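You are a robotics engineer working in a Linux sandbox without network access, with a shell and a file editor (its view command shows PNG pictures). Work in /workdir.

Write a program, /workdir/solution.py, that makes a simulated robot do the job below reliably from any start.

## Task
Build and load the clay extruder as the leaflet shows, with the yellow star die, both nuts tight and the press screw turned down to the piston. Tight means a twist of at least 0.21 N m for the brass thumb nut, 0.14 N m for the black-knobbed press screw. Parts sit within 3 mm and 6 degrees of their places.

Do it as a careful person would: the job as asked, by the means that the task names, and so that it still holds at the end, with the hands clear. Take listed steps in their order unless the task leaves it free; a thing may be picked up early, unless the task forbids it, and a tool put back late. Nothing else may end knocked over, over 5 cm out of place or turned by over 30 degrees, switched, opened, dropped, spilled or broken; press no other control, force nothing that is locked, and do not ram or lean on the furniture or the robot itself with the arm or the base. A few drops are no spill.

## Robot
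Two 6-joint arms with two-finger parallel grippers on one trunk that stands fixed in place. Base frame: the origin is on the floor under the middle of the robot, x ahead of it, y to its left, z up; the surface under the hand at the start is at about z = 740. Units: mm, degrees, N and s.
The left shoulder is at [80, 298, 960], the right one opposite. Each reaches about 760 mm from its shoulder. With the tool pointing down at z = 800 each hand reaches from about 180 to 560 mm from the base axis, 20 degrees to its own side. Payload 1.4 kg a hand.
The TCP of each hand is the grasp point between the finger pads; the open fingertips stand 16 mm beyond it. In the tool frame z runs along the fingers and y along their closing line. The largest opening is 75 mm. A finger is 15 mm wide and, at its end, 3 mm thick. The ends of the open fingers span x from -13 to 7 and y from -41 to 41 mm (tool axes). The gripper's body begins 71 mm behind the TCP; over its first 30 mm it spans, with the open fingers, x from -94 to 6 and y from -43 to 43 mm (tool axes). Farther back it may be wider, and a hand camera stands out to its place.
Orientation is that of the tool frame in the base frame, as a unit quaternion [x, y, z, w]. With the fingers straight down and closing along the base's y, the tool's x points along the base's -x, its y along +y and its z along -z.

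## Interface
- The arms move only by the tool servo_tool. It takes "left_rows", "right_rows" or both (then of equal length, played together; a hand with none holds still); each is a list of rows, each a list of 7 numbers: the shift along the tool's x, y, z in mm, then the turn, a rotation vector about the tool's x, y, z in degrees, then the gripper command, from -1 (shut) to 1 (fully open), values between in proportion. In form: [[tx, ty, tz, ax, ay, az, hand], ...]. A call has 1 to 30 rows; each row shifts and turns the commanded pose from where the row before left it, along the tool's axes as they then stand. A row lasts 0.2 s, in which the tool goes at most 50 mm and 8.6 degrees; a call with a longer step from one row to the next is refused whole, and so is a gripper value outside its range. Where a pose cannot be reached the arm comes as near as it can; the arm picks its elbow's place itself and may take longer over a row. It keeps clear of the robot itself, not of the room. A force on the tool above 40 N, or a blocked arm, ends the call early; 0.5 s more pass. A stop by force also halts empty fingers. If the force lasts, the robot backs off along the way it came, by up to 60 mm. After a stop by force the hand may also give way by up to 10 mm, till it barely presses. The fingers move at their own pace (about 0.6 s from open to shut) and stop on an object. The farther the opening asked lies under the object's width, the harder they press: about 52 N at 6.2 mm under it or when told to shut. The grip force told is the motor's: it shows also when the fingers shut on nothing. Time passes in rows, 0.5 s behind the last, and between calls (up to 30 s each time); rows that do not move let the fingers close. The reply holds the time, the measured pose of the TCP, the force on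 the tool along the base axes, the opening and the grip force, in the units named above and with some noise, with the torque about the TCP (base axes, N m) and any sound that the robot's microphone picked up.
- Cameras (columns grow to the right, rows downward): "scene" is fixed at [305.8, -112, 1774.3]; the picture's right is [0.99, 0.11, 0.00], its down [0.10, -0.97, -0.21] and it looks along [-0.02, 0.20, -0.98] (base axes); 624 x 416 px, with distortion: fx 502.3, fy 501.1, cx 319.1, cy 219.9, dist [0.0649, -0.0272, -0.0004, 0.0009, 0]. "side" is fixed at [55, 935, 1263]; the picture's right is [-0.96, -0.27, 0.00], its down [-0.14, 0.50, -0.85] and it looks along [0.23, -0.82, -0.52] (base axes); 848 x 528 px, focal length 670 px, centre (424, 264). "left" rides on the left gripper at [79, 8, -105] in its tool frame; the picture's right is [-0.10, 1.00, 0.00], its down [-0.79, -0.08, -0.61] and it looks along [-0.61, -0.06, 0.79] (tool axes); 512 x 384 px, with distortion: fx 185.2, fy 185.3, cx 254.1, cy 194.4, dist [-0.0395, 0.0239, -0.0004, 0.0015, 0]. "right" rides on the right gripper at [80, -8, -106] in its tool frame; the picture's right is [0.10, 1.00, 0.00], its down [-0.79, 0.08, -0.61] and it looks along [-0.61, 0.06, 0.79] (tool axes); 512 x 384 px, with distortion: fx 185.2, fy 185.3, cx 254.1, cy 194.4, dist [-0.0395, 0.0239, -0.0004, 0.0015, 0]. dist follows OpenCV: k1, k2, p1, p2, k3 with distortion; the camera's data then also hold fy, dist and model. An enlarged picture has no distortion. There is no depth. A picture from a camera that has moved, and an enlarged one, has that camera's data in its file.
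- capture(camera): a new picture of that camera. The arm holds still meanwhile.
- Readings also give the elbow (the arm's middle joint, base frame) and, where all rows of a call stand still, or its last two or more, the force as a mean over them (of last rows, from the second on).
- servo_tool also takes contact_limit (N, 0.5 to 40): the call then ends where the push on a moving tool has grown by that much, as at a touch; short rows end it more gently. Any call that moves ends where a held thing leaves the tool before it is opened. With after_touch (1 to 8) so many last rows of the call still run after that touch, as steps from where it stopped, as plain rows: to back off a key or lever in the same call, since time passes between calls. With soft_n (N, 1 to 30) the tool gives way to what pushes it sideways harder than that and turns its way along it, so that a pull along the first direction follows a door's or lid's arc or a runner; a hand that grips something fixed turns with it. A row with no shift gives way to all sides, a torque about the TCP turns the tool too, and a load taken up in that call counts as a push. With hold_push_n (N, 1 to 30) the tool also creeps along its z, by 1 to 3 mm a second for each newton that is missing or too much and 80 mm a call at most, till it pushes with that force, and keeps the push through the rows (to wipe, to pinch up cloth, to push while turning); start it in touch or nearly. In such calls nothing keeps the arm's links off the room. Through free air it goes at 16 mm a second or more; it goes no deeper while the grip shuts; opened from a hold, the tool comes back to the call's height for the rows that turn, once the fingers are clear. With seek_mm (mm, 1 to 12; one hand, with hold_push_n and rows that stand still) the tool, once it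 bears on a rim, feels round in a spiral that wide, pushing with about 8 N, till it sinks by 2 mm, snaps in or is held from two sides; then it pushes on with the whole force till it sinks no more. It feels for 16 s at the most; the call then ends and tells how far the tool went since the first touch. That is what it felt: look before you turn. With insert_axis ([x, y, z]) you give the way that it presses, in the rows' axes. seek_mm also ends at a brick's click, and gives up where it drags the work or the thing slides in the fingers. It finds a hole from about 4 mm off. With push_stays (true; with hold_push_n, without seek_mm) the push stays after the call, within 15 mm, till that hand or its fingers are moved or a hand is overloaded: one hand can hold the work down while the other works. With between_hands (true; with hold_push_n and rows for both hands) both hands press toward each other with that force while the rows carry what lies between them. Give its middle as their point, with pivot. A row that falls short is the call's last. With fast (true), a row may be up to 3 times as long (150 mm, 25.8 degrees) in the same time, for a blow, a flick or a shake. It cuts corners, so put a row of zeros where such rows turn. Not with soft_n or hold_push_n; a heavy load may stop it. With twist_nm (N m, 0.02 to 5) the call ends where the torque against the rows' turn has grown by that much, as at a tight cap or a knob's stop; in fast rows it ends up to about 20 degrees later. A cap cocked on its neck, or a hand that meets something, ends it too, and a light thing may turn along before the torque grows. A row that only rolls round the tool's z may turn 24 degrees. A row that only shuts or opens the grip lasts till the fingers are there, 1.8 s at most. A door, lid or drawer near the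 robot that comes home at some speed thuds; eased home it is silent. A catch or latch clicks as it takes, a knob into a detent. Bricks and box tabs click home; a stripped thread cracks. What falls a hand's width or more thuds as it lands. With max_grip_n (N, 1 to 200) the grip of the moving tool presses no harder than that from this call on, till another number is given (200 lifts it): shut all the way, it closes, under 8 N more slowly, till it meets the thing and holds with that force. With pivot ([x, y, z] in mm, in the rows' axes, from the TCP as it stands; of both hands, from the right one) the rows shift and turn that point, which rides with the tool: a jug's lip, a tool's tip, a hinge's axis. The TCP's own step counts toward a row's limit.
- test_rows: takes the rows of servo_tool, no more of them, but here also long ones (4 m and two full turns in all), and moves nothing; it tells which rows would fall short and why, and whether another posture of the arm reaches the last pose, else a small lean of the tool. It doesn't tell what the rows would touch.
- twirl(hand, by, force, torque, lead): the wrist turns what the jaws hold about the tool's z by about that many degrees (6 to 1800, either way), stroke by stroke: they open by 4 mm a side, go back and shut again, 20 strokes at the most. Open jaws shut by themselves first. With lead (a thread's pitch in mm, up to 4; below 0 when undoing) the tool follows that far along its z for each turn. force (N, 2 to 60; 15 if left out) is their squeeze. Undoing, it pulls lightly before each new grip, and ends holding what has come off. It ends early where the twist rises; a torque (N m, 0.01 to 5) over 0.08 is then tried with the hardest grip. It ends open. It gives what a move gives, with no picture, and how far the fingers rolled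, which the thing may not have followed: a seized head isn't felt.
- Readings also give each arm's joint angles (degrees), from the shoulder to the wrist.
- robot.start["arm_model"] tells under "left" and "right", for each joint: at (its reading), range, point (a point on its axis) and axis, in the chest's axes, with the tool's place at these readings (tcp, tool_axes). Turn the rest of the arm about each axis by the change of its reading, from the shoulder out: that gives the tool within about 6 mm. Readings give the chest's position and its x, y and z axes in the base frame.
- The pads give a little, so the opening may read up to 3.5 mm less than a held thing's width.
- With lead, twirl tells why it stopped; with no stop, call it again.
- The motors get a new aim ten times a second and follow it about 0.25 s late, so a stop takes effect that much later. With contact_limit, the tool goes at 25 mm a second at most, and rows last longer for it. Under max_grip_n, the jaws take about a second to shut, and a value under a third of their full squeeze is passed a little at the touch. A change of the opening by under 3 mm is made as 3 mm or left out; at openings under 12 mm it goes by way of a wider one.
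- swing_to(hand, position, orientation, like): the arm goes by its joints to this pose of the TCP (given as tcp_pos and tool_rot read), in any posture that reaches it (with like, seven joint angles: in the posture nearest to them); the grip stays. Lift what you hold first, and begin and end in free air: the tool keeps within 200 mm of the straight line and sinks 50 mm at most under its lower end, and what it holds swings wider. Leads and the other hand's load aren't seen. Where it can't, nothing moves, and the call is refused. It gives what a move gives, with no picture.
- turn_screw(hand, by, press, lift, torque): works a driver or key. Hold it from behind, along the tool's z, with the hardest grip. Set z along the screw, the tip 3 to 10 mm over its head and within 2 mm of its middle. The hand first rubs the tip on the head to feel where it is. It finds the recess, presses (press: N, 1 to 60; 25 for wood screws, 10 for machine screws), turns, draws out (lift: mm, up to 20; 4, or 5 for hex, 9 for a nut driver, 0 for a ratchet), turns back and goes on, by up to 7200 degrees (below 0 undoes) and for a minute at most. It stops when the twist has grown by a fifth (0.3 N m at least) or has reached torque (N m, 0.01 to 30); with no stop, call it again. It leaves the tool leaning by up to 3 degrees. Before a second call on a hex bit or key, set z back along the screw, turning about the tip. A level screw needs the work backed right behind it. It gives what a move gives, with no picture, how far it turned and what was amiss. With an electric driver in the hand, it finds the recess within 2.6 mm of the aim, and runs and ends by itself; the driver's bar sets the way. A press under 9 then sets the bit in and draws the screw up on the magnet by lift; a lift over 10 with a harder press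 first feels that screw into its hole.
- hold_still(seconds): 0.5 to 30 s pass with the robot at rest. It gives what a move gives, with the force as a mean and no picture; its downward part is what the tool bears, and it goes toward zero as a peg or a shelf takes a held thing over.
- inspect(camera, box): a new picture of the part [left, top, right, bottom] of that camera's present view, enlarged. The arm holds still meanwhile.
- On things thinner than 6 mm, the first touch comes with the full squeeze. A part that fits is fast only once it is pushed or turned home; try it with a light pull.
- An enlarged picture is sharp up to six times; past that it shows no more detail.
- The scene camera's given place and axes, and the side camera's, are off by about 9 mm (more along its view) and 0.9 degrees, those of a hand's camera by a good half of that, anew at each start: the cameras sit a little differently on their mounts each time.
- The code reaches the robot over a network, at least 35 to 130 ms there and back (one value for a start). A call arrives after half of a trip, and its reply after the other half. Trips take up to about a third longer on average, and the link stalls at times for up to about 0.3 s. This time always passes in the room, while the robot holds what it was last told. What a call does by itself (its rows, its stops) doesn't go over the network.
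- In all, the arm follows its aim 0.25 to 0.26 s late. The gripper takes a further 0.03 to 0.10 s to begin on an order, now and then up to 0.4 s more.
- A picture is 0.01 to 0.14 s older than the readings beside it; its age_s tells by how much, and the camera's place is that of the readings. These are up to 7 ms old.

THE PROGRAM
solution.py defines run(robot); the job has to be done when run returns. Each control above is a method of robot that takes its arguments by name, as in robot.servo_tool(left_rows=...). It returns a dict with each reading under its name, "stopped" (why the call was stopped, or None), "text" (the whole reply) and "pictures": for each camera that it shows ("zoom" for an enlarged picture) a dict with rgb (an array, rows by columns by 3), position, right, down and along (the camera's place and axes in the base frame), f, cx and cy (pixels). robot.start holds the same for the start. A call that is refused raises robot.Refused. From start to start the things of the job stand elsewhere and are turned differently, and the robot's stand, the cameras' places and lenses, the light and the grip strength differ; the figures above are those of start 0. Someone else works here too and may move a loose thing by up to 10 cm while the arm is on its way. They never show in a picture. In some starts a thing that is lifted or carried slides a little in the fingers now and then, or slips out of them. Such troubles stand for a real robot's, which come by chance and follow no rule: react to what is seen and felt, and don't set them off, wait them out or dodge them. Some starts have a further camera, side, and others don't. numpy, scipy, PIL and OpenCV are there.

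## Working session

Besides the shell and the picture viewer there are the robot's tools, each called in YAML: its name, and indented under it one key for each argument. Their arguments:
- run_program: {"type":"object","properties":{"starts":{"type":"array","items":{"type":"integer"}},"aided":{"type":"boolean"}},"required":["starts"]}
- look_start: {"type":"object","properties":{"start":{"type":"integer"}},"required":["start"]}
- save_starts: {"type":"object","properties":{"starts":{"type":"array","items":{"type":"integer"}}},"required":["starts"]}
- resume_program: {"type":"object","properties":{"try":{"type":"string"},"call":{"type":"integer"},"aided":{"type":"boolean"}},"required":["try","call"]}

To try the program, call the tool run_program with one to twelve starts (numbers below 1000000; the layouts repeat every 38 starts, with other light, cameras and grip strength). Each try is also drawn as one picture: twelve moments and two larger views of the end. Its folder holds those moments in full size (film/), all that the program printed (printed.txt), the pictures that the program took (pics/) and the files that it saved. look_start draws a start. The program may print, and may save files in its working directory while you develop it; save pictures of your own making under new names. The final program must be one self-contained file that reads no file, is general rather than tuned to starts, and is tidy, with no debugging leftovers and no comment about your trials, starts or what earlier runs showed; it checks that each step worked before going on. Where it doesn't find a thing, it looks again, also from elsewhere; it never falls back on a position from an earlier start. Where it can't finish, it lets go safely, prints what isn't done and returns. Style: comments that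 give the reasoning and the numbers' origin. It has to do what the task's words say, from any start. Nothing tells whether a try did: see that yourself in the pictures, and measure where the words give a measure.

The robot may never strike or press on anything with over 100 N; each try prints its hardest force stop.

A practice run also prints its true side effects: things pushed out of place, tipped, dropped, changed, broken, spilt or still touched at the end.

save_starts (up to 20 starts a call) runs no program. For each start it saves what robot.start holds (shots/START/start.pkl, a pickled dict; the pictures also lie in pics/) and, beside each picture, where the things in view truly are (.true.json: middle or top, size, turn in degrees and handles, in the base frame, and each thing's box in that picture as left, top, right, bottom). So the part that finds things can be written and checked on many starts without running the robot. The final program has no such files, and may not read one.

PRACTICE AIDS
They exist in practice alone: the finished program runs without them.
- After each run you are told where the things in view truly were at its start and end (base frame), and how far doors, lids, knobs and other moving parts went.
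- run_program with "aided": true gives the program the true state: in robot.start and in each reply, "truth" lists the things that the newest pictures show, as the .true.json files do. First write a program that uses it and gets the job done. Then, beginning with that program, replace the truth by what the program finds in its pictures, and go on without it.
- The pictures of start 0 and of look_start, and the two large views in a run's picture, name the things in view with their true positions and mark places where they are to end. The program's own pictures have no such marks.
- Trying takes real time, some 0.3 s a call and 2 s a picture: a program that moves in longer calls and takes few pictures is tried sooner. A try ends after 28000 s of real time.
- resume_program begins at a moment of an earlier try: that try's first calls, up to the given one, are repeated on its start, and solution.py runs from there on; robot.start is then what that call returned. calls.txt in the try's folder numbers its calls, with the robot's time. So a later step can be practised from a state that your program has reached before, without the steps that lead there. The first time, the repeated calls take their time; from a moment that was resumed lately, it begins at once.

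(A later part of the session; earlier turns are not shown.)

```bash
cd /workdir && cat src/50_parts.py src/60_plan.py
```

```text
# ------------------------------------------------------------------ the parts

class Kind:
    """A kind of part: its shape, which has its origin in the middle of its foot, and how to grip it.

    The fingers close along y, on one of the widths in holds. Their tips reach down to one of
    the heights given with it, which leave the part's lower end free for what it goes into.
    The part looks the same in so many turns about its axis as alike says. Side is its
    lean when tipped over, and spin how much a turn about its axis shows in a picture.
    """

    def __init__(self, name, shape, colour, weight, holds, ends=None, alike=24, two_ended=False,
                 squeeze=200, offsets=(0,), side=90, centre=None, spin=.1, pitch=0, turning_grip=0, tight=0):
        self.name, self.shape, self.colour, self.weight, self.squeeze = name, shape, colour, weight, squeeze
        self.width, self.round, self.two_ended = max(holds), alike == 24, two_ended
        self.turns, self.side, self.spin = np.array([Rz(360 / alike * k) for k in range(alike)]), Rx(side), spin
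        self.pitch, self.turning_grip, self.tight = pitch, turning_grip, tight
        self.head = shape.solids[0].middle      # the middle of its bulk
        self.centre = self.head if centre is None else np.array([0, 0, centre])     # of its mass
        pads = []
        for (width, tips), tilt, x in product(holds.items(), np.arange(-120, 121, 7.5), offsets):
            # A tilt lets a corner of the fingertips dip lower.
            corner = np.radians(min(abs(tilt), 45))
            dip = (FINGER_Z[-1] - PADS[2]) * np.cos(corner) + FINGER_FRONT * np.sin(corner)
            for rank, tip in enumerate(tips):
                at, cost = shift(x, 0, tip + dip) @ Ry(-tilt) @ DOWN, rank + abs(x) / (2 if self.round else 20)
                pads.append((at, width, cost))
                if not two_ended and abs(tilt) <= 60:       # for a part that lies upside down
                    pads.append((self.flipped(np.eye(4)) @ at if width == self.width else at @ DOWN, width, cost + 2))
        if ends:
            pads += [(shift(0, ends[1], self.head[2]) @ Rx(90) @ Rz(yaw), ends[0], 5) for yaw in (0, 180)]
        grips = []
        for at, width, cost in pads:
            tool, hand = at @ shift(z=-PADS[2]), hand_balls(round(width) + 6)
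            if ((shape.distance(apply(tool, hand[:, :3])) - hand[:, 3]).min() > 2.2
                    and shape.distance(apply(at, [(0, 0, 2)]))[0] < 1):
                grips.append((tool, width, cost))
        self.grips, self.widths, self.grip_costs = map(np.array, zip(*grips))

    @cached_property
    def lies(self):
        """Ways in which the part may lie, some 20 degrees apart."""
        yaws = [0] if self.round else range(0, 360 // len(self.turns), 20)
        flat = [np.eye(4)] if self.two_ended else [np.eye(4), Rx(180)]
        return ([Rz(yaw) @ T for T in flat for yaw in yaws]
                + [Rz(yaw) @ self.side for yaw in range(0, 180 if self.two_ended else 360, 22)])

    def lies_like(self, place):
        """The ways of lying that could be mistaken for this one from afar."""
        axes = pose(place[:3, :3])
        ways = [axes] if self.two_ended else [axes, axes @ Rx(180)]
        return ways + [T for T in self.lies if self.round and lean(T) % 180 < 1 and norm(T[2] - axes[2]) > .1]

    @cached_property
    def inside(self):
        """Points all through the part's bulk."""
        bulk = self.shape.solids[0]
        points = np.random.default_rng(0).uniform(bulk.low, bulk.high, (300, 3))
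        return points[np.all([bulk.distance(points) < -1, *(h.distance(points) > 1 for h in self.shape.holes)], 0)]

    @cached_property
    def disc(self):
        """Level offsets from the part's middle that stay on the part."""
        a = np.arange(24) * np.pi / 12
        return self.width * np.c_[np.cos(a), np.sin(a), 0 * a] * np.tile([.15, .3, .45], 8)[:, None]

    def flipped(self, place):
        """The place with the part's bulk turned end for end."""
        return place @ shift(z=2 * self.head[2]) @ Rx(180)

    def alike(self, place):
        """All poses that come to the same as this one. Those of a tipped round part begin with its y level."""
        ends = [T for T in (place, self.flipped(place)) if lean(T) < 135] if self.two_ended else [place]
        if self.round and 8 < lean(place) < 172:
            ends = [T @ Rz(np.degrees(np.arctan2(-T[2, 1], -T[2, 0]))) for T in ends]
        return np.vstack([T @ self.turns for T in ends])


# A colour is a list of ranges of the three numbers in Survey.colours, measured in all kinds of
# light. Glare bleaches brass and clay, the piston's top is glossy, and steel mirrors anything.
ANY = [((-9, -9, -9), (9, 9, 9))]
PALE, DULL = [((-.15, -.15, -.22), (.17, .15, 9))], [((-.15, -.15, -9), (.17, .15, .1))]
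BLACK = [((-.15, -.15, -9), (.25, .15, -.47))]
YELLOW, RED = [((-.12, -9, -.15), (.14, -.04, 9))], [((.12, -.18, -.5), (9, .15, 9))]
BRASS = [((-.1, -9, -9), (.45, -.45, 9)), ((-.1, -9, .17), (.15, .03, 9))]
TERRACOTTA = [((.28, -.55, -.7), (.8, -.12, 9)), ((.1, -.55, .14), (.8, -.12, 9))]

KNOB_THICK = 14.3
TILE = Kind("white tile", tile_shape(), PALE, 1, {50: (4.5,)}, alike=4, two_ended=True)
HOLDER = Kind("die holder", holder_shape(), PALE, 2.3, {58: (2.2,)}, alike=2, offsets=range(-48, 29, 4))
DIE = Kind("yellow star die", puck_shape(23, 13, 1, 1), YELLOW, .4, {46: (6.2,)}, (13, 14), two_ended=True)
BARREL = Kind("barrel", barrel_shape(), ANY, 1.5, {55: (35, 44)}, (60, 22))
SLUG = Kind("clay slug", puck_shape(19, 40, 2.4, 2.7), TERRACOTTA, 1, {38: (24,)}, (40, 4), two_ended=True, squeeze=15)
PISTON = Kind("piston", puck_shape(19.3, 24, 1.3, 1.4), DULL, .4, {38.6: (13.5,)}, (24, 4), two_ended=True)
SPACER = Kind("spacer", spacer_shape(), ANY, .9, {15.6: (48, 57)}, two_ended=True, offsets=(0, 3, -3))
YOKE = Kind("yoke", yoke_shape(), RED, 4, {36: (2,)}, alike=2, offsets=(0, -20, 20))
NUT = Kind("thumb nut", nut_shape(), BRASS, .7, {29: (5, 2, -1, 7.5)}, (10, 15), pitch=1.25, turning_grip=30, tight=.48)
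SCREW = Kind("press screw", screw_shape(), BLACK, .8, {44: (57, 54), 11: (32, 25)}, (KNOB_THICK, 19.2), side=74, centre=42, spin=18,
             pitch=1.75, turning_grip=16, tight=.36)

# The leaflet's steps. The heights follow from the parts' sizes: where a part's foot
# meets what it goes into or onto, where it is let go, and where it ends.
# Some go into a part that has play of its own, which is then measured, too.
Step = namedtuple("Step", "kind spot entry release seat into", defaults=[None])
STEPS = (Step(TILE, shift(), 12, 10, 10),
         Step(HOLDER, Rz(90), ROD_TOP, 42, 42),
         Step(DIE, shift(), 54, 50, 50, HOLDER),
         Step(BARREL, shift(), 63, 54, 54, DIE),
         Step(SLUG, shift(), 114, 92.5, 63, BARREL),
         Step(PISTON, shift(), 114, 103, 103, BARREL),
         *(Step(SPACER, shift(y=y), ROD_TOP, 54, 54) for y in RODS),
         Step(YOKE, Rz(90), ROD_TOP, 128, 128),
         *(Step(NUT, shift(y=y), ROD_TOP, 145.3, 138) for y in RODS),
         Step(SCREW, shift(), 143, 137.6, 127, YOKE))
LAST_STEP = {step.kind: step for step in STEPS}


class Part(Thing):
    """A perched part lies on what is built; a rejected one has been seen there, but not in its seat."""

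    rejected = False

    def __init__(self, kind, place, perched=False):
        super().__init__(kind.shape, place)
        self.kind, self.perched = kind, perched


def floor_under(points, stand):
    """The height of the table, the board or the stand's plate under each point."""
    floor = TABLE
    for box, at in ((BOARD, np.eye(4)), (STAND.solids[0], stand.place)):
        off = abs((points - apply(at, box.middle)) @ at[:3, :2]) - (box.high - box.low)[:2] / 2
        inside = -np.maximum(off[..., 0], off[..., 1])
        # A step counts in full from 2.5 mm inside, since a part may lean against its side.
        floor = floor + (box.high[2] - box.low[2]) * np.clip(inside / 2.5, 0, 1)
    return floor


def settled(kind, place, stand, slack=.1):
    """The place after the part has tipped about its centre of mass till it can sink no further.
    It stays as it is while that centre lies less than the slack beyond its support."""
    centre = apply(place, kind.centre)
    axes = place[:3, :3]
    tips = np.array([(0, 0, 0, x, y, 0) for x in (0, -1, 1) for y in (0, -1, 1)])
    for size in (4, 1, .25):
        for _ in range(12):
            tried = twist(size * tips)[:, :3, :3] @ axes
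            skin = (kind.shape.skin[::2] - kind.centre) @ tried.transpose(0, 2, 1) + centre
            lifts = (floor_under(skin, stand) - skin[..., 2]).max(1)
            least = (lifts + slack * np.radians(size * norm(tips))).argmin()
            axes = tried[least]
            if least == 0:
                break
    return pose(axes, centre - axes @ kind.centre + (0, 0, lifts[least]))


def uneven(kind, place, stand):
    """Whether a part that lies about there may reach across a step of the floor."""
    skin = apply(place, kind.shape.skin[::5])
    return np.ptp(floor_under(skin + np.array([(4, 4, 0), (-4, -4, 0)])[:, None], stand)) > 1


def evidence(found):
    """Chance alone puts a quarter of the edge points on a step. Few things lie upside down."""
    return (found.score - .25) * found.count * (.8 if lean(found.pose) > 135 else 1)


def grid(low, high, step):
    """Points on a level grid, at the height of low."""
    return np.array([(x, y, low[2]) for x, y in product(*(np.arange(low[i], high[i], step) for i in (0, 1)))])


def best(pairs, count):
    """The poses of highest merit among pairs of merit and pose."""
    return [place for _, place in sorted(pairs, key=lambda pair: -pair[0])[:count]]


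def locate(sight, kind, spot, lies, stand, on_top=True, tries=200, keep=3):
    """Fits a part that is seen toward the spot, lying in one of the given ways.

    The spot is the middle of the part's bulk or, if on_top and the part lies flat, of its top.
    """
    shape, eye, to_camera = kind.shape, sight.camera[:3, 3], inv(sight.camera)

    def lay(place, point, through):
        """Slides the point along its line of sight till the part rests."""
        height = through[2]
        for _ in range(3):
            aim = eye + (through - eye) * (eye[2] - height) / (eye[2] - through[2])
            place = settled(kind, shift(*aim - apply(place, point)) @ place, stand, 4.5 if lean(place) % 180 < 1 else .1)
            height = apply(place, point)[2]
        return place

    def doubt(place, along, yaw):
        tilt = 3 if lean(place) % 180 > 1 and uneven(kind, place, stand) else 1
        level = inv(place) @ shift(*apply(place, kind.head))
        cov = carried(spread(along, along, tilt / 3, tilt, tilt, yaw), level) + spread(.05, .05)
        if kind.round:
            cov[5], cov[:, 5], cov[5, 5] = 0, 0, kind.spin ** 2
        return cov

    def search(place, slack):
        cov = doubt(place, slack, 9)
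        if kind is SPACER and on_top and lean(place) > 45:     # a lying tube's spot may be either end
            cov[2, 2] += 25 ** 2
        merit, found = sight.search(shape, to_camera @ place, cov, tries=tries)
        return merit, sight.camera @ found

    tops = [(on_top and lean(T) % 180 < 1) * T[2, :3] * (shape.solids[0].high - kind.head)[2] for T in lies]
    places = best([search(lay(T, kind.head + top, spot), 4) for T, top in zip(lies, tops)], keep)
    # Near a step, a few mm decide whether the part lies level or tips over it.
    tipped = []
    for place in places:
        head, known = apply(place, kind.head), [place]
        for offset in ((6, 6, 0), (-6, -6, 0), (6, -6, 0), (-6, 6, 0)) if uneven(kind, place, stand) else ():
            other = settled(kind, shift(*offset) @ place, stand)
            if all(norm(other[:3, 2] - T[:3, 2]) > .12 for T in known):
                known.append(other)
                tipped.append(search(other, 5))
    fits = []
    for place in places + best(tipped, keep):
        guess = lay(place, kind.head, apply(place, kind.head))
        guess = guess if norm(guess[:3, 2] - place[:3, 2]) < .2 else place
        fits.append(sight.find(shape, guess, doubt(guess, 2, 5), wide=not on_top))
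    return max(fits, key=evidence)


class Relief:
    """The height of the highest known thing over each square of the bench. Nothing stays on a rod's tip."""

    LOW, STEP = np.array([-300, -600]), 2

    def __init__(self, things):
        cells = np.indices((330, 600)).reshape(2, -1).T
        sky = np.c_[self.LOW + self.STEP * cells, np.full(len(cells), 500)]
        heights = np.full(len(cells), TABLE, np.float32)
        for thing in (GROUND, *things):
            near = np.flatnonzero(norm((sky - thing.middle)[:, :2]) < thing.shape.reach)
            start, way = apply(inv(thing.place), sky[near]), 1e-9 - thing.place[2:3, :3]
            for solid in thing.shape.solids:
                a, b = solid.span(start, way)
                for hole in thing.shape.holes:
                    c, d = hole.span(start, way)
                    a = np.where((c < a + .1) & (d > a), d, a)
                hit = (a < b - .1) & (solid.high[0] - solid.low[0] > 9)
                heights[near[hit]] = np.maximum(heights[near[hit]], 500 - a[hit])
        self.heights = cv2.erode(heights.reshape(330, 600), np.ones((3, 3)))    # a part may lean against a side

    def under(self, points):
        cells = np.clip(np.round((points[..., :2] - self.LOW) / self.STEP).astype(int), 0, (329, 599))
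        return self.heights[cells[..., 0], cells[..., 1]]

    def drop(self, kind, axes, spots):
        """The poses of a part that is lowered over each spot, without turning, till it touches."""
        skin = (kind.shape.skin[::len(kind.shape.skin) // 70] - kind.head) @ axes.T
        places = np.tile(pose(axes, -axes @ kind.head), (len(spots), 1, 1))
        places[:, :2, 3] += spots[:, :2]
        places[:, 2, 3] += (self.under(spots[:, None] + skin) - skin[:, 2]).max(1)
        return places

    def bears(self, kind, place):
        """Whether the part would stay so, since no tip of 10 degrees lets it sink by much."""
        tips = [Rz(yaw) @ Rx(10) @ Rz(-yaw) @ place for yaw in range(0, 360, 45)]
        heights = [apply(self.drop(kind, T[:3, :3], apply(place, [kind.head]))[0], kind.centre)[2] for T in (place, *tips)]
        return min(heights) > heights[0] - 1.5


def rummage(sights, kind, spots, relief):
    """Fits a part that may lie over any of the spots, at any slant and on top of anything; best fit first.

    In one picture so free a search may take other things' edges for the part's. Pictures
    from several sides agree only on the part itself.
    """
    shape, random = kind.shape, np.random.default_rng(0)
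    bare = [Sight(sight.views, sight.camera, sight.doubt, []) for sight in sights]
    spots = spots[np.argsort(norm(spots - spots.mean(0)))]

    def likeliest(sights, places, blur):
        merit = sum(sight.rate(shape, places, blur) for sight in sights)
        return merit.max(), places[merit.argmax()]

    def rested(place):
        return relief.drop(kind, place[:3, :3], apply(place, [kind.head]))[0]

    def doubt(place, along, tilt):
        cov = carried(spread(along, along, .7, tilt, tilt, tilt), inv(place) @ shift(*apply(place, kind.head)))
        if kind.round:
            cov[5], cov[:, 5], cov[5, 5] = 0, 0, kind.spin ** 2
        return cov

    slanted = [twist((0, 0, 0, *random.normal(size=3) * 15)) @ T for T in kind.lies * (12 if kind.round else 40)]
    ways = [T[:3, :3] for T in kind.lies + slanted] + list(Rotation.random(200, 0).as_matrix())
    found = [likeliest(bare, relief.drop(kind, axes, spots), 2.5) for axes in ways]
    for count, along, tilt, blur in ((60, 2, 5, 2), (40, 1.5, 3.5, 1.3), (20, 1, 2, .8), (10, .5, 1, .5)):
        draws = np.vstack([np.zeros(6), random.normal(size=(400, 6))])
        found = [likeliest(sights, T @ twist(draws @ np.linalg.cholesky(doubt(T, along, tilt)).T), blur)
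                 for T in (rested(T) if blur > 1 else T for T in best(found, count))]
    fits = []
    for place in best(found, 6):
        if len(sights) == 1:    # one picture tells the distance poorly
            place = sights[0].find(shape, rested(place), doubt(place, 2, 2), wide=True).pose
        seen = [sight.find(shape, place, doubt(place, 1, 2)) for sight in sights]
        count = sum(fit.count for fit in seen)
        score = sum(fit.score * fit.count for fit in seen) / max(count, 1)
        # An unsteady pose is less likely, but the part may lean on a rod.
        fits.append(Fit(kind.flipped(place) if kind.two_ended and lean(place) > 90 else place, seen[0].cov,
                        score * (1 if relief.bears(kind, place) else .8), count / len(seen)))
    return sorted(fits, key=evidence, reverse=True)

# ------------------------------------------------------------------- planning

RIM, SHALLOW = 4.5, 4.5
STROKE = 120
HOVER = 45      # the hand waits this far above a grip, which leaves the fingertips above any part


def gap(arm, q, things, width=None, held=None, enough=30):
    """The room round the arm, and the thing in its hand (tool's frame), at these readings."""
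    frames = arm.model.shoulder @ links(q + arm.model.zero)
    balls = arm_balls(frames, arm.width if width is None else width)
    if held:
        skin = apply(frames[6] @ held.place, held.shape.skin)
        balls = np.vstack([balls, np.c_[skin, np.zeros(len(skin))]])
    return clearance(balls, things, enough)


class Site:
    """All ways in which one arm can hold a part at a place and lift it straight up by rise.

    Costs start as those of the posture alone; the slow test for room is added
    only for the grips that come into question.
    """

    def __init__(self, arm, kind, place, rise, things, play=7, slant=60, steepest=61, turns=0):
        """The fingers are open by play beyond the part's width. A tilt of the tool by slant costs 1; beyond
        61 degrees the hand's back strikes the table. The hand must also be free for so many turns of 15 degrees."""
        self.arm, self.kind, self.rise, self.things = arm, kind, rise, things
        self.widths, self.turns = kind.widths + play, np.arange(turns + 1)
        self.tools = kind.alike(place)[None] @ kind.grips[:, None]
        self.low, high = (arm.rough_joints(shift(z=z) @ self.tools) for z in (0, rise))
        self.costs = np.mean([np.roll(arm.strain(self.low) + arm.strain(high), k, 1) for k in self.turns], 0) / 2
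        tilts = np.degrees(np.arccos(np.clip(-self.tools[..., 2, 2], -1, 1)))
        self.costs += np.where(tilts < steepest, (tilts / slant) ** 2, np.inf)
        # A load makes a stretched arm trail by over 30 mm, at which the robot takes itself for blocked.
        self.costs += (kind.weight * (norm((place - arm.model.shoulder)[:2, 3]) / 1000) ** 2 / 1.1) ** 6
        for tool in arm.failures:       # a pose like one that has failed is tried only if the others are worse
            change = (self.tools - tool)[..., :3, :]
            self.costs += 4 * ((norm(norm(change[..., :3])) < .5) & (norm(change[..., 3]) < 25))
        self.tested = np.zeros(self.costs.shape, bool)

    def test(self, grip, k):
        low, width = self.low[grip, k], self.widths[grip]
        least = 10
        if gap(self.arm, low, [GROUND], width) < 1:
            least = 0
        for q in self.low[grip, k - self.turns[1:]]:
            least = min(least, gap(self.arm, q, self.things, width, enough=10))
        for share in np.linspace(0, 1, 2 + int(self.rise / 35)):
            if least > 1:
                q = self.arm.rough_joints(shift(z=share * self.rise) @ self.tools[grip, k])
                least = min(least, gap(self.arm, q, self.things, width, enough=10))
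        self.costs[grip, k] += ((10 - least) / 4) ** 2 if least > 1 else np.inf
        self.tested[grip, k] = True


Leg = namedtuple("Leg", "cost arm grip start end")


def best_leg(start, end, limit=np.inf):
    """The cheapest grip that serves at both sites, or None if none costs less than the limit."""
    while start.arm is end.arm:
        totals = start.kind.grip_costs + start.costs.min(1) + end.costs.min(1)
        grip = totals.argmin()
        if totals[grip] >= limit:
            return None
        ends = [(site, site.costs[grip].argmin()) for site in (start, end)]
        untested = [(site, k) for site, k in ends if not site.tested[grip, k]]
        if not untested:
            return Leg(totals[grip], start.arm, grip, *(site.tools[grip, k] for site, k in ends))
        untested[0][0].test(grip, untested[0][1])


def best_stroke(site, grips, steps):
    """The grip and first heading with which the arm most easily turns a part by steps of 15 degrees."""
    runs = (np.arange(24)[:, None] - np.arange(steps + 1)) % 24
    while True:
        totals = site.kind.grip_costs[grips, None] + 2 * site.costs[grips][:, runs].mean(-1)
        row, first = np.unravel_index(totals.argmin(), totals.shape)
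        if totals[row, first] == np.inf:
            return None
        untested = [k for k in runs[first] if not site.tested[grips[row], k]]
        if not untested:
            return totals[row, first], grips[row], 15 * first
        site.test(grips[row], untested[0])


class Poke:
    """Stands in for a kind of part at a site where the shut fingertips only push, slanted to any side."""

    grips = np.array([Ry(tilt) @ Rz(roll) @ DOWN @ shift(z=-FINGER_Z[-1])
                      for tilt in range(0, 61, 15) for roll in range(0, 360, 30)])
    widths, weight = np.zeros(len(grips)), 0
    alike = staticmethod(lambda place: place @ NUT.turns)


def best_push(sites):
    """The cost and the tool poses of the easiest attitude that serves at all the sites, or None."""
    while True:
        totals = sum(site.costs for site in sites) / len(sites)
        at = np.unravel_index(totals.argmin(), totals.shape)
        if totals[at] == np.inf:
            return None
        untested = [site for site in sites if not site.tested[at]]
        if not untested:
            return totals[at], [site.tools[at] for site in sites]
        untested[0].test(*at)


def free_path(arm, goal, things, held=None, margin=20):
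    """Waypoints to the goal that keep the margin, or near the ends what room the ends have."""
    ends = np.array([arm.q, goal])
    gaps = np.array([gap(arm, q, things, held=held) for q in ends])

    def clear(a, b):
        line = np.linspace(a, b, int(abs(b - a).max() / 1.5) + 2)
        for q in line[np.random.default_rng(0).permutation(len(line))]:
            needed = min(margin, (gaps - 2 + .7 * abs(q - ends).max(1)).min())
            if gap(arm, q, things, held=held, enough=margin) < needed:
                return False
        return True

    if clear(*ends):
        return [goal]
    # Leaning the upper arm back and raising the forearm takes the hand up and in.
    lifts = [size * np.array(way) for size in (0, 4, 8, 13, 20, 30, 45)
             for way in ((0, -1, 0, 1, 0, 0), (0, -1, 1, 0, 0, 0), (0, -.3, -.7, 1, 0, 0), (0, -1, 0, 0, 0, 0))][3:]
    lifts += list(np.random.default_rng(0).normal(size=(24, 6)) * (6, 15, 15, 15, 10, 10))
    vias = [[q + lift for lift in lifts if room(q + lift) > 1 and clear(q, q + lift)] for q in ends]
    pairs = [(a, b) for a in vias[0] for b in vias[1]]
    for a, b in sorted(pairs, key=lambda pair: norm(pair - ends).sum()):
        if clear(a, b):
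            return [a, b, goal]
    raise Setback("no free way was found")
```

```bash
cd /workdir && cat src/70_scene.py src/90_run.py dev/t_common.py dev/t_run.py
```

```text
# ------------------------------------------------------------ the scene camera

FIXED_CAMERA = spread(9, .9)    # how far it is from its given place, by the task's figures


def top_view(view, camera, height, low, high, step):
    """The picture redrawn on a level plane; rows run along x and columns along y."""
    x, y = np.meshgrid(np.arange(low[0], high[0], step), np.arange(low[1], high[1], step), indexing="ij")
    pixels = view.project(apply(inv(camera), np.stack([x, y, 0 * x + height], -1)))
    return view.sample(view.rgb, pixels), view.shows(pixels)


def board_fits(robot, name):
    """Ways to fit the bench to a fixed camera's picture: each a score and the stand's pose in the base frame."""
    view = zoom(robot, name)
    given = camera_place(robot.start["pictures"][name])
    height = 740 - TABLE    # the task gives the table's height
    image, shown = top_view(view, given, height, (100, -700), (900, 700), 4)
    hue, saturation, _ = cv2.split(cv2.cvtColor(image, cv2.COLOR_RGB2HSV))
    for least in (45, 25, 80):      # how strongly the wood is coloured depends on the light
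        wood = ((hue > 6) & (hue < 23) & (saturation > least) & shown).astype(np.uint8)
        wood = cv2.morphologyEx(wood, cv2.MORPH_OPEN, np.ones((7, 7)))
        outlines = cv2.findContours(wood, cv2.RETR_EXTERNAL, cv2.CHAIN_APPROX_SIMPLE)[0]
        for outline in sorted(outlines, key=cv2.contourArea)[-1:]:
            corners = cv2.boxPoints(cv2.minAreaRect(outline))[:, ::-1] * 4 + (100, -700)
            across, along = sorted((corners[1] - corners[0], corners[2] - corners[1]), key=norm)
            middle = shift(*corners.mean(0), height) @ Rz(np.degrees(np.arctan2(*across[::-1])))
            unseen = BOARD.high[1] - norm(along) / 2    # either end may lie outside the picture
            for y, flip in product((0, unseen, -unseen) if abs(unseen) > 8 else (0,), (0, 180)):
                stand = middle @ shift(y=y) @ Rz(flip) @ shift(-BOARD.middle[0])
                sight = Sight([view], inv(stand) @ given, FIXED_CAMERA, [])
                found = sight.find(BENCH, np.eye(4), spread(8, 12, 5, .1, .1, 1), wide=True)
                stand = stand @ found.pose
                # The whole bench has some 440 edge points; a few fit anywhere.
                yield found.score * min(found.count / 300, 1), shift(*stand[:2, 3], height) @ Rz(heading(stand))


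def find_bench(robot):
    """The scene camera's pose and the robot's base frame, both in the stand's frame.

    A true fit scores about 0.7; with the board end for end, up to 0.6.
    """
    fits = []
    for name in ("scene", "side", "scene"):
        if name in robot.start["pictures"] and not any(score > .62 for score, _ in fits):
            fits += board_fits(robot, name)
    for stand in best(fits, 1):
        camera = inv(stand) @ camera_place(robot.start["pictures"]["scene"])
        found = Sight([zoom(robot, "scene")], camera, 2 * FIXED_CAMERA, []).find_camera(wide=True)
        say('SCENE', found.score, [round(float(score), 2) for score, _ in fits])
        if found.score > .35:
            return found.pose, inv(stand)
    raise Setback("the stand is not in view")


def within(colours, ranges):
    return np.any([((colours > low) & (colours < high)).all(-1) for low, high in ranges], 0)


class Survey:
    """The bench as the scene camera shows it in enlarged tiles, joined into one top view."""

    LOW, HIGH, STEP, LEVEL = np.array([-225, -555]), np.array([320, 555]), 1.5, 8
    WOOD = (.19, -.27, 0)       # the board's colour in white light

    def __init__(self, views, camera, stand):
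        self.views, self.camera, self.stand = views, camera, stand
        drawn = [top_view(v, camera, self.LEVEL, self.LOW, self.HIGH, self.STEP) for v in views]
        whole, self.shown = drawn[0]
        self.image, glare = whole.astype(np.float32), whole.max(2) > 250
        for tile, shown in drawn[1:]:       # each tile has its own exposure
            if shown.any():
                self.image[shown] = tile[shown] * np.median((whole[shown, 1] + 1.) / (tile[shown, 1] + 1.))
                glare[shown] = tile[shown].max(1) > 250
        cells = np.indices(self.shown.shape).transpose(1, 2, 0)
        self.points = np.dstack([self.LOW + self.STEP * cells, np.full(self.shown.shape, self.LEVEL)])
        self.board = ((self.points > BOARD.low) & (self.points < BOARD.high))[..., :2].all(-1)
        # A colour is the logarithms of red over green, of blue over green and of the brightness.
        logs = np.log(self.image + 8)
        colours = np.dstack([logs[..., ::2] - logs[..., 1:2], logs.max(2)])
        self.colours = colours - np.median(colours[self.board & self.shown], 0) + self.WOOD
        self.colours[glare, 2] = 1
        self.spots = self.find_rings() + self.find_darkest()

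    def mask(self, colour):
        return within(self.colours, colour) & self.shown

    def blobs(self, mask, least):
        """The outlines of those patches of the mask that are at least so long."""
        mask = cv2.morphologyEx(mask.astype(np.uint8), cv2.MORPH_OPEN, np.ones((3, 3)))
        outlines = cv2.findContours(mask, cv2.RETR_EXTERNAL, cv2.CHAIN_APPROX_NONE)[0]
        return [self.points[o[:, 0, 1], o[:, 0, 0]] for o in sorted(outlines, key=cv2.contourArea, reverse=True)
                if min(cv2.minAreaRect(o)[1]) * self.STEP > 20 and max(cv2.minAreaRect(o)[1]) * self.STEP > least]

    def find_rings(self):
        """Places that are ringed by an outline of a part's size."""
        tone = np.sqrt(cv2.GaussianBlur(self.image, (0, 0), .7) + 10)
        gx, gy = (cv2.Sobel(tone, cv2.CV_32F, *d) / 4 for d in ((1, 0), (0, 1)))
        share = self.shown / ((gx * gx + gy * gy).sum(2) + .6)
        even, odd = (gx * gx - gy * gy).sum(2) * share, 2 * (gx * gy).sum(2) * share
        v, u = np.mgrid[-26:27, -26:27]
        angle, ringed = 2 * np.arctan2(v, u), 0
        for radius in (8, 14, 19, 25):
            ring = np.exp(-.5 * ((np.hypot(u, v) * self.STEP - radius) / 3) ** 2)
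            ring /= ring.sum()
            ringed = np.maximum(ringed, cv2.filter2D(even, -1, ring * np.cos(angle))
                                + cv2.filter2D(odd, -1, ring * np.sin(angle)))
        peaks = (ringed == cv2.dilate(ringed, np.ones((15, 15)))) & (ringed > .24) & self.shown
        return list(self.points[peaks])

    def find_darkest(self):
        """The middles of the darkest patches that are as wide as the knob's edge."""
        dark = np.where(self.mask(DULL), -self.colours[..., 2], 0).astype(np.float32)
        dark = cv2.GaussianBlur(cv2.morphologyEx(dark, cv2.MORPH_OPEN, np.ones((6, 6))), (0, 0), 4)
        dark -= .5 * cv2.GaussianBlur(dark, (0, 0), 16)
        peaks = (dark == cv2.dilate(dark, np.ones((21, 21)))) & (dark > .2) & self.mask(BLACK)
        return list(self.points[peaks][np.argsort(-dark[peaks])[:8]])

    def along_sight(self, points, height):
        eye = self.camera[:3, 3]
        return eye + (points - eye) * (eye[2] - height) / (eye[2] - points[..., 2:])

    def claim(self, thing, lowest=TABLE, margin=1):
        """Drops the spots that a known thing accounts for."""
        heights = np.arange(lowest, apply(thing.place, thing.shape.corners)[:, 2].max() + 3, 3)[:, None]
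        self.spots = [s for s in self.spots if thing.distance(self.along_sight(s, heights)).min() > margin]

    def share(self, colour, points):
        """How many of the points show that colour."""
        cells = np.round((self.along_sight(points, self.LEVEL)[:, :2] - self.LOW) / self.STEP).astype(int)
        return within(self.colours[tuple(np.clip(cells, 0, np.array(self.shown.shape) - 1).T)], colour).mean()

    def sight(self, spot, hiders=()):
        seen = apply(inv(self.camera), spot)
        view = min(self.views[1:], key=lambda v: (abs(v.project(seen) - v.size / 2) - v.size / 2).max() / v.f)
        return Sight([view], self.camera, spread(.1, .02), hiders)

    def find_part(self, kind, colour, spots, lies, hiders, others):
        """The likeliest fit of a part that lies in one of these ways, or None."""
        fits = []
        for spot in spots:
            if self.share(colour, spot + kind.disc) > .2:
                found = locate(self.sight(spot, hiders), kind, spot, lies, self.stand)
                inside = apply(found.pose, kind.inside)
                if self.share(colour, inside) > .4 and all((t.distance(inside) < 0).mean() < .1 for t in others):
                    fits.append(found)
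        return max(fits, key=evidence, default=None)

    def find_parts(self, kinds, hiders):
        """Most parts stand upright and are found at once. The rest are sought at spots that seemed
        accounted for, then in any colour since glare may bleach them, and last in any position."""
        parts, left, all_spots = [], sorted(kinds, key=lambda kind: -kind.shape.reach), self.spots
        for way, enough in (("upright", .55), ("any spot", .6), ("any colour", .6), ("any position", .33)):
            for kind in [k for k in left if k is not SCREW or way == "any position"]:
                found = self.find_part(kind, ANY if way == "any colour" else kind.colour,
                                       all_spots if way == "any spot" else self.spots,
                                       [T for T in kind.lies if lean(T) < 1 or way == "any position"],
                                       hiders, hiders + parts)
                if found and found.score > enough:
                    parts.append(Part(kind, found.pose))
                    self.claim(parts[-1])
                    left.remove(kind)
        return parts

    def find_pale_dies(self, hiders):
        """Dies that are left over when the parts have been found; glare has hidden their colour."""
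        dies = []
        while (found := self.find_part(DIE, ANY, self.spots, [np.eye(4)], hiders, hiders + dies)) and found.score > .6:
            dies.append(Thing(DIE.shape, found.pose))
        return dies

    def find_clutter(self):
        """The leaflet, the dies of other colours, and a box round each heap of cloth."""
        clutter = []
        for points in self.blobs(self.mask([((-9, -9, -9), (9, -.16, 9))]) & ~self.board, 80):
            half, middle = np.ptp(points, axis=0)[:2] / 2, (points.min(0) + points.max(0))[:2] / 2
            clutter.append(Thing(Shape(Box(*half + 8, TABLE, 120)).rectangle(*half / 2, 0), shift(*middle)))
        for points in self.blobs(self.mask([((-9, -9, -.5), (-.17, 0, 9)), ((-9, .09, -.5), (-.07, 9, 9))]), 35):
            clutter.append(Thing(DIE.shape, shift(*points.mean(0)[:2])))
        for points in self.blobs(self.mask([((-.2, -.2, -.1), (.2, .2, 9))]) & ~self.board, 250)[:1]:
            foot = points[points[:, 0] < points[:, 0].min() + 80]
            guess = shift(foot[:, 0].min() + 20, foot[:, 1].min() / 2 + foot[:, 1].max() / 2, TABLE) @ LEAFLET_LEAN
            sight = Sight(self.views[:1], self.camera, spread(.1, .02), [])
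            cov = carried(spread(15, 20, .5, .1, .5, 6), inv(LEAFLET_LEAN))
            clutter.append(Thing(LEAFLET, sight.find(LEAFLET, guess, cov, wide=True).pose))
        return clutter



def run(robot):
    job, done = Job(robot), 0
    try:
        job.prepare()
        while done < len(STEPS) and job.carry_out(done + 1, STEPS[done]):
            done += 1
    except Setback as trouble:
        print(f"Could not begin: {trouble}.")
    job.finish()
    if done < len(STEPS):
        print("Not done:", ", ".join(step.kind.name for step in STEPS[done:]))
# ======================================================= dev helpers
SEEN = set()
import re, pickle, time, os, sys, json, traceback
cv2.setNumThreads(1)
np.set_printoptions(precision=2, suppress=True, linewidth=200)
class Counted:
    def __init__(s, robot, n=0): s.r = robot; s.start = robot.start; s.n = n; s.t = 0; s.last = robot.start; s.Refused = robot.Refused; s.truth = robot.start.get('truth')
    def __getattr__(s, k):
        f = getattr(s.r, k)
        def g(**a):
            out = f(**a); s.n += 1; s.t = out.get('time_s', s.t); s.last = out; s.truth = out.get('truth', s.truth)
            if 'sound' in out['text'].lower() or 'hear' in out['text'].lower(): say('SOUND', [l for l in out['text'].split('\n') if 'sound' in l.lower() or 'hear' in l.lower()])
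            for l in out['text'].split('\n'):
                key = re.sub(r'[-\d., ]+', '', l)
                if key not in SEEN and s.n > 20 and ':' not in l[:22] or re.search('short|reach|limit|posture', l): say('   TEXT', l[:200])
                SEEN.add(key)
            return out
        return g
ROB = [None]; T0 = time.time()
LOG = open('log.txt', 'w') if os.path.basename(os.getcwd())[:1].isdigit() else sys.stdout
def say(*a):
    r = ROB[0]
    print(f'[{r.n} {r.t:.0f}s {time.time() - T0:.0f}r]' if r else '', *[round(float(x), 2) if isinstance(x, float) else x for x in a], file=LOG, flush=True)
NFIT = [0]
_find = Sight.find
def overlay(sight, shape, T, but, text, guess=None):
    ims = []
    for v in sight.views:
        im = v.rgb[..., ::-1].copy()
        for X, col in ((guess, (255, 0, 255)), (T, (0, 255, 0))):
            if X is None: continue
            C = inv(sight.camera) @ X
            for u in v.project(apply(C, sight.visible(shape, C, but)[::1 if X is T else 3, :3])):
                if abs(u).max() < 5000: cv2.circle(im, tuple(np.round(u * 8).astype(int)), 7, col, -1, cv2.LINE_AA, 3)
        ims.append(im)
    im = np.hstack(ims[-2:]); cv2.putText(im, text, (4, 18), 0, .6, (0, 255, 255), 2)
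    return im
SAVEFITS = [True]
def find_dbg(self, shape, guess, cov, but=None, wide=False):
    f = _find(self, shape, guess, cov, but, wide)
    if ROB[0] and SAVEFITS[0]:
        os.makedirs('fits', exist_ok=True); NFIT[0] += 1
        name = 'bench' if shape is BENCH else 'stand' if shape is STAND else next((k.name.split()[-1] for k in globals().values() if isinstance(k, Kind) and k.shape is shape), 'other')
        cv2.imwrite(f'fits/{ROB[0].n:04d}_{NFIT[0]}_{name}.jpg', overlay(self, shape, f.pose, but, f'{ROB[0].n} {name} {f.score:.2f} n{f.count}', guess))
        if name not in ('bench',): pickle.dump(dict(n=ROB[0].n, nv=len(self.views), camera=self.camera, doubt=self.doubt, guess=guess, cov=cov, hid=[(h.shape.solids and [(type(s).__name__, vars(s)) for s in h.shape.solids], h.place) for h in self.hiders if h is not but], fit=tuple(f), name=name, views=[(cv2.imencode('.png', v.rgb)[1], v.f, v.centre) for v in self.views[-1:]]), open(f'fits/{ROB[0].n:04d}_{NFIT[0]}_{name}.pkl', 'wb'))
    return f
Sight.find = find_dbg
_learn = Calibration.learn
def learn_dbg(self, q, trail, camera, information):
    if ROB[0]: say('  cam miss', untwist(inv(self.camera(q, trail)[0] @ inv(self.mount)) @ camera @ inv(self.mount)))
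    _learn(self, q, trail, camera, information)
Calibration.learn = learn_dbg
class Pk(pickle.Pickler):
    def persistent_id(s, o):
        if isinstance(o, Counted): return 'robot'
        if isinstance(o, (Kind, Shape, Thing)):
            for k, v in globals().items():
                if v is o: return k
                if isinstance(v, (Kind, Thing)) and v.shape is o: return k + '.shape'
        if isinstance(o, type) and globals().get(o.__name__) is o: return o.__name__
class Upk(pickle.Unpickler):
    def persistent_load(s, k): return ROB[0] if k == 'robot' else eval(k)
def checkpoint(job, tag):
    with open(f'ck_{ROB[0].n}.pkl', 'wb') as f: Pk(f).dump((job, ROB[0].n, ROB[0].start))
    say('CHECKPOINT', tag)
def restore(robot):
    """resume: dev/resume.txt names the checkpoint file"""
    ROB[0] = Counted(robot)
    if robot.start.get('time_s', 1) == 0: return None
    job, n, start = Upk(open(open('/workdir/dev/resume.txt').read().strip(), 'rb')).load()
    ROB[0].n = n; ROB[0].start = start
    return job

def dump(L):
    """saves the sights of a seek, with the truth, for offline tests"""
    job = L['self']; ss = [dict(views=[(cv2.imencode('.png', v.rgb)[1], v.f, v.centre) for v in s.views], camera=s.camera, doubt=s.doubt, hiders=s.hiders) for s in L['sights']]
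    with open(f'seek_{ROB[0].n}.pkl', 'wb') as f: Pk(f).dump((dict(job=job, sights=ss, spots=L['spots'], kind=L['kind'], fits=[tuple(f) for f in L['fits']], truth=ROB[0].truth), ROB[0].n, None))
    return ''
NAMES = {'tile': TILE, 'holder': HOLDER, 'star': DIE, 'barrel': BARREL, 'slug': SLUG, 'piston': PISTON, 'spacer': SPACER, 'yoke': YOKE, 'nut': NUT, 'screw': SCREW}
_Survey = Survey.__init__
def sv_init(self, views, camera, stand):
    if ROB[0]: pickle.dump(dict(views=[(cv2.imencode('.png', v.rgb)[1], v.f, v.centre) for v in views], camera=camera, stand=stand.place), open(f'sv_{ROB[0].n}.pkl', 'wb'))
    _Survey(self, views, camera, stand)
Survey.__init__ = sv_init
_locate = locate
def locate(sight, kind, spot, lies, stand, on_top=True, **k):
    if on_top:
        keep, SAVEFITS[0] = SAVEFITS[0], False
        try: return _locate(sight, kind, spot, lies, stand, on_top, **k)
        finally: SAVEFITS[0] = keep
    return _locate(sight, kind, spot, lies, stand, on_top, **k)
_carry = Job.carry_out
LAST = 12
def carry(self, number, step):
    if number <= getattr(self, 'done', 0): return True
    if number > LAST: return False
    ok = _carry(self, number, step)
    if ok: self.done = number; checkpoint(self, step.kind.name)
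    return ok
Job.carry_out = carry
_run = run
def run(robot):
    job = restore(robot); robot = ROB[0]
    if job is not None:
        Job.__new__ = lambda cls, *a: job; Job.__init__ = lambda s, r: None; Job.prepare = lambda s: None
    try: _run(robot)
    except Exception: say(traceback.format_exc()); print('CRASH')
    say('END')
```

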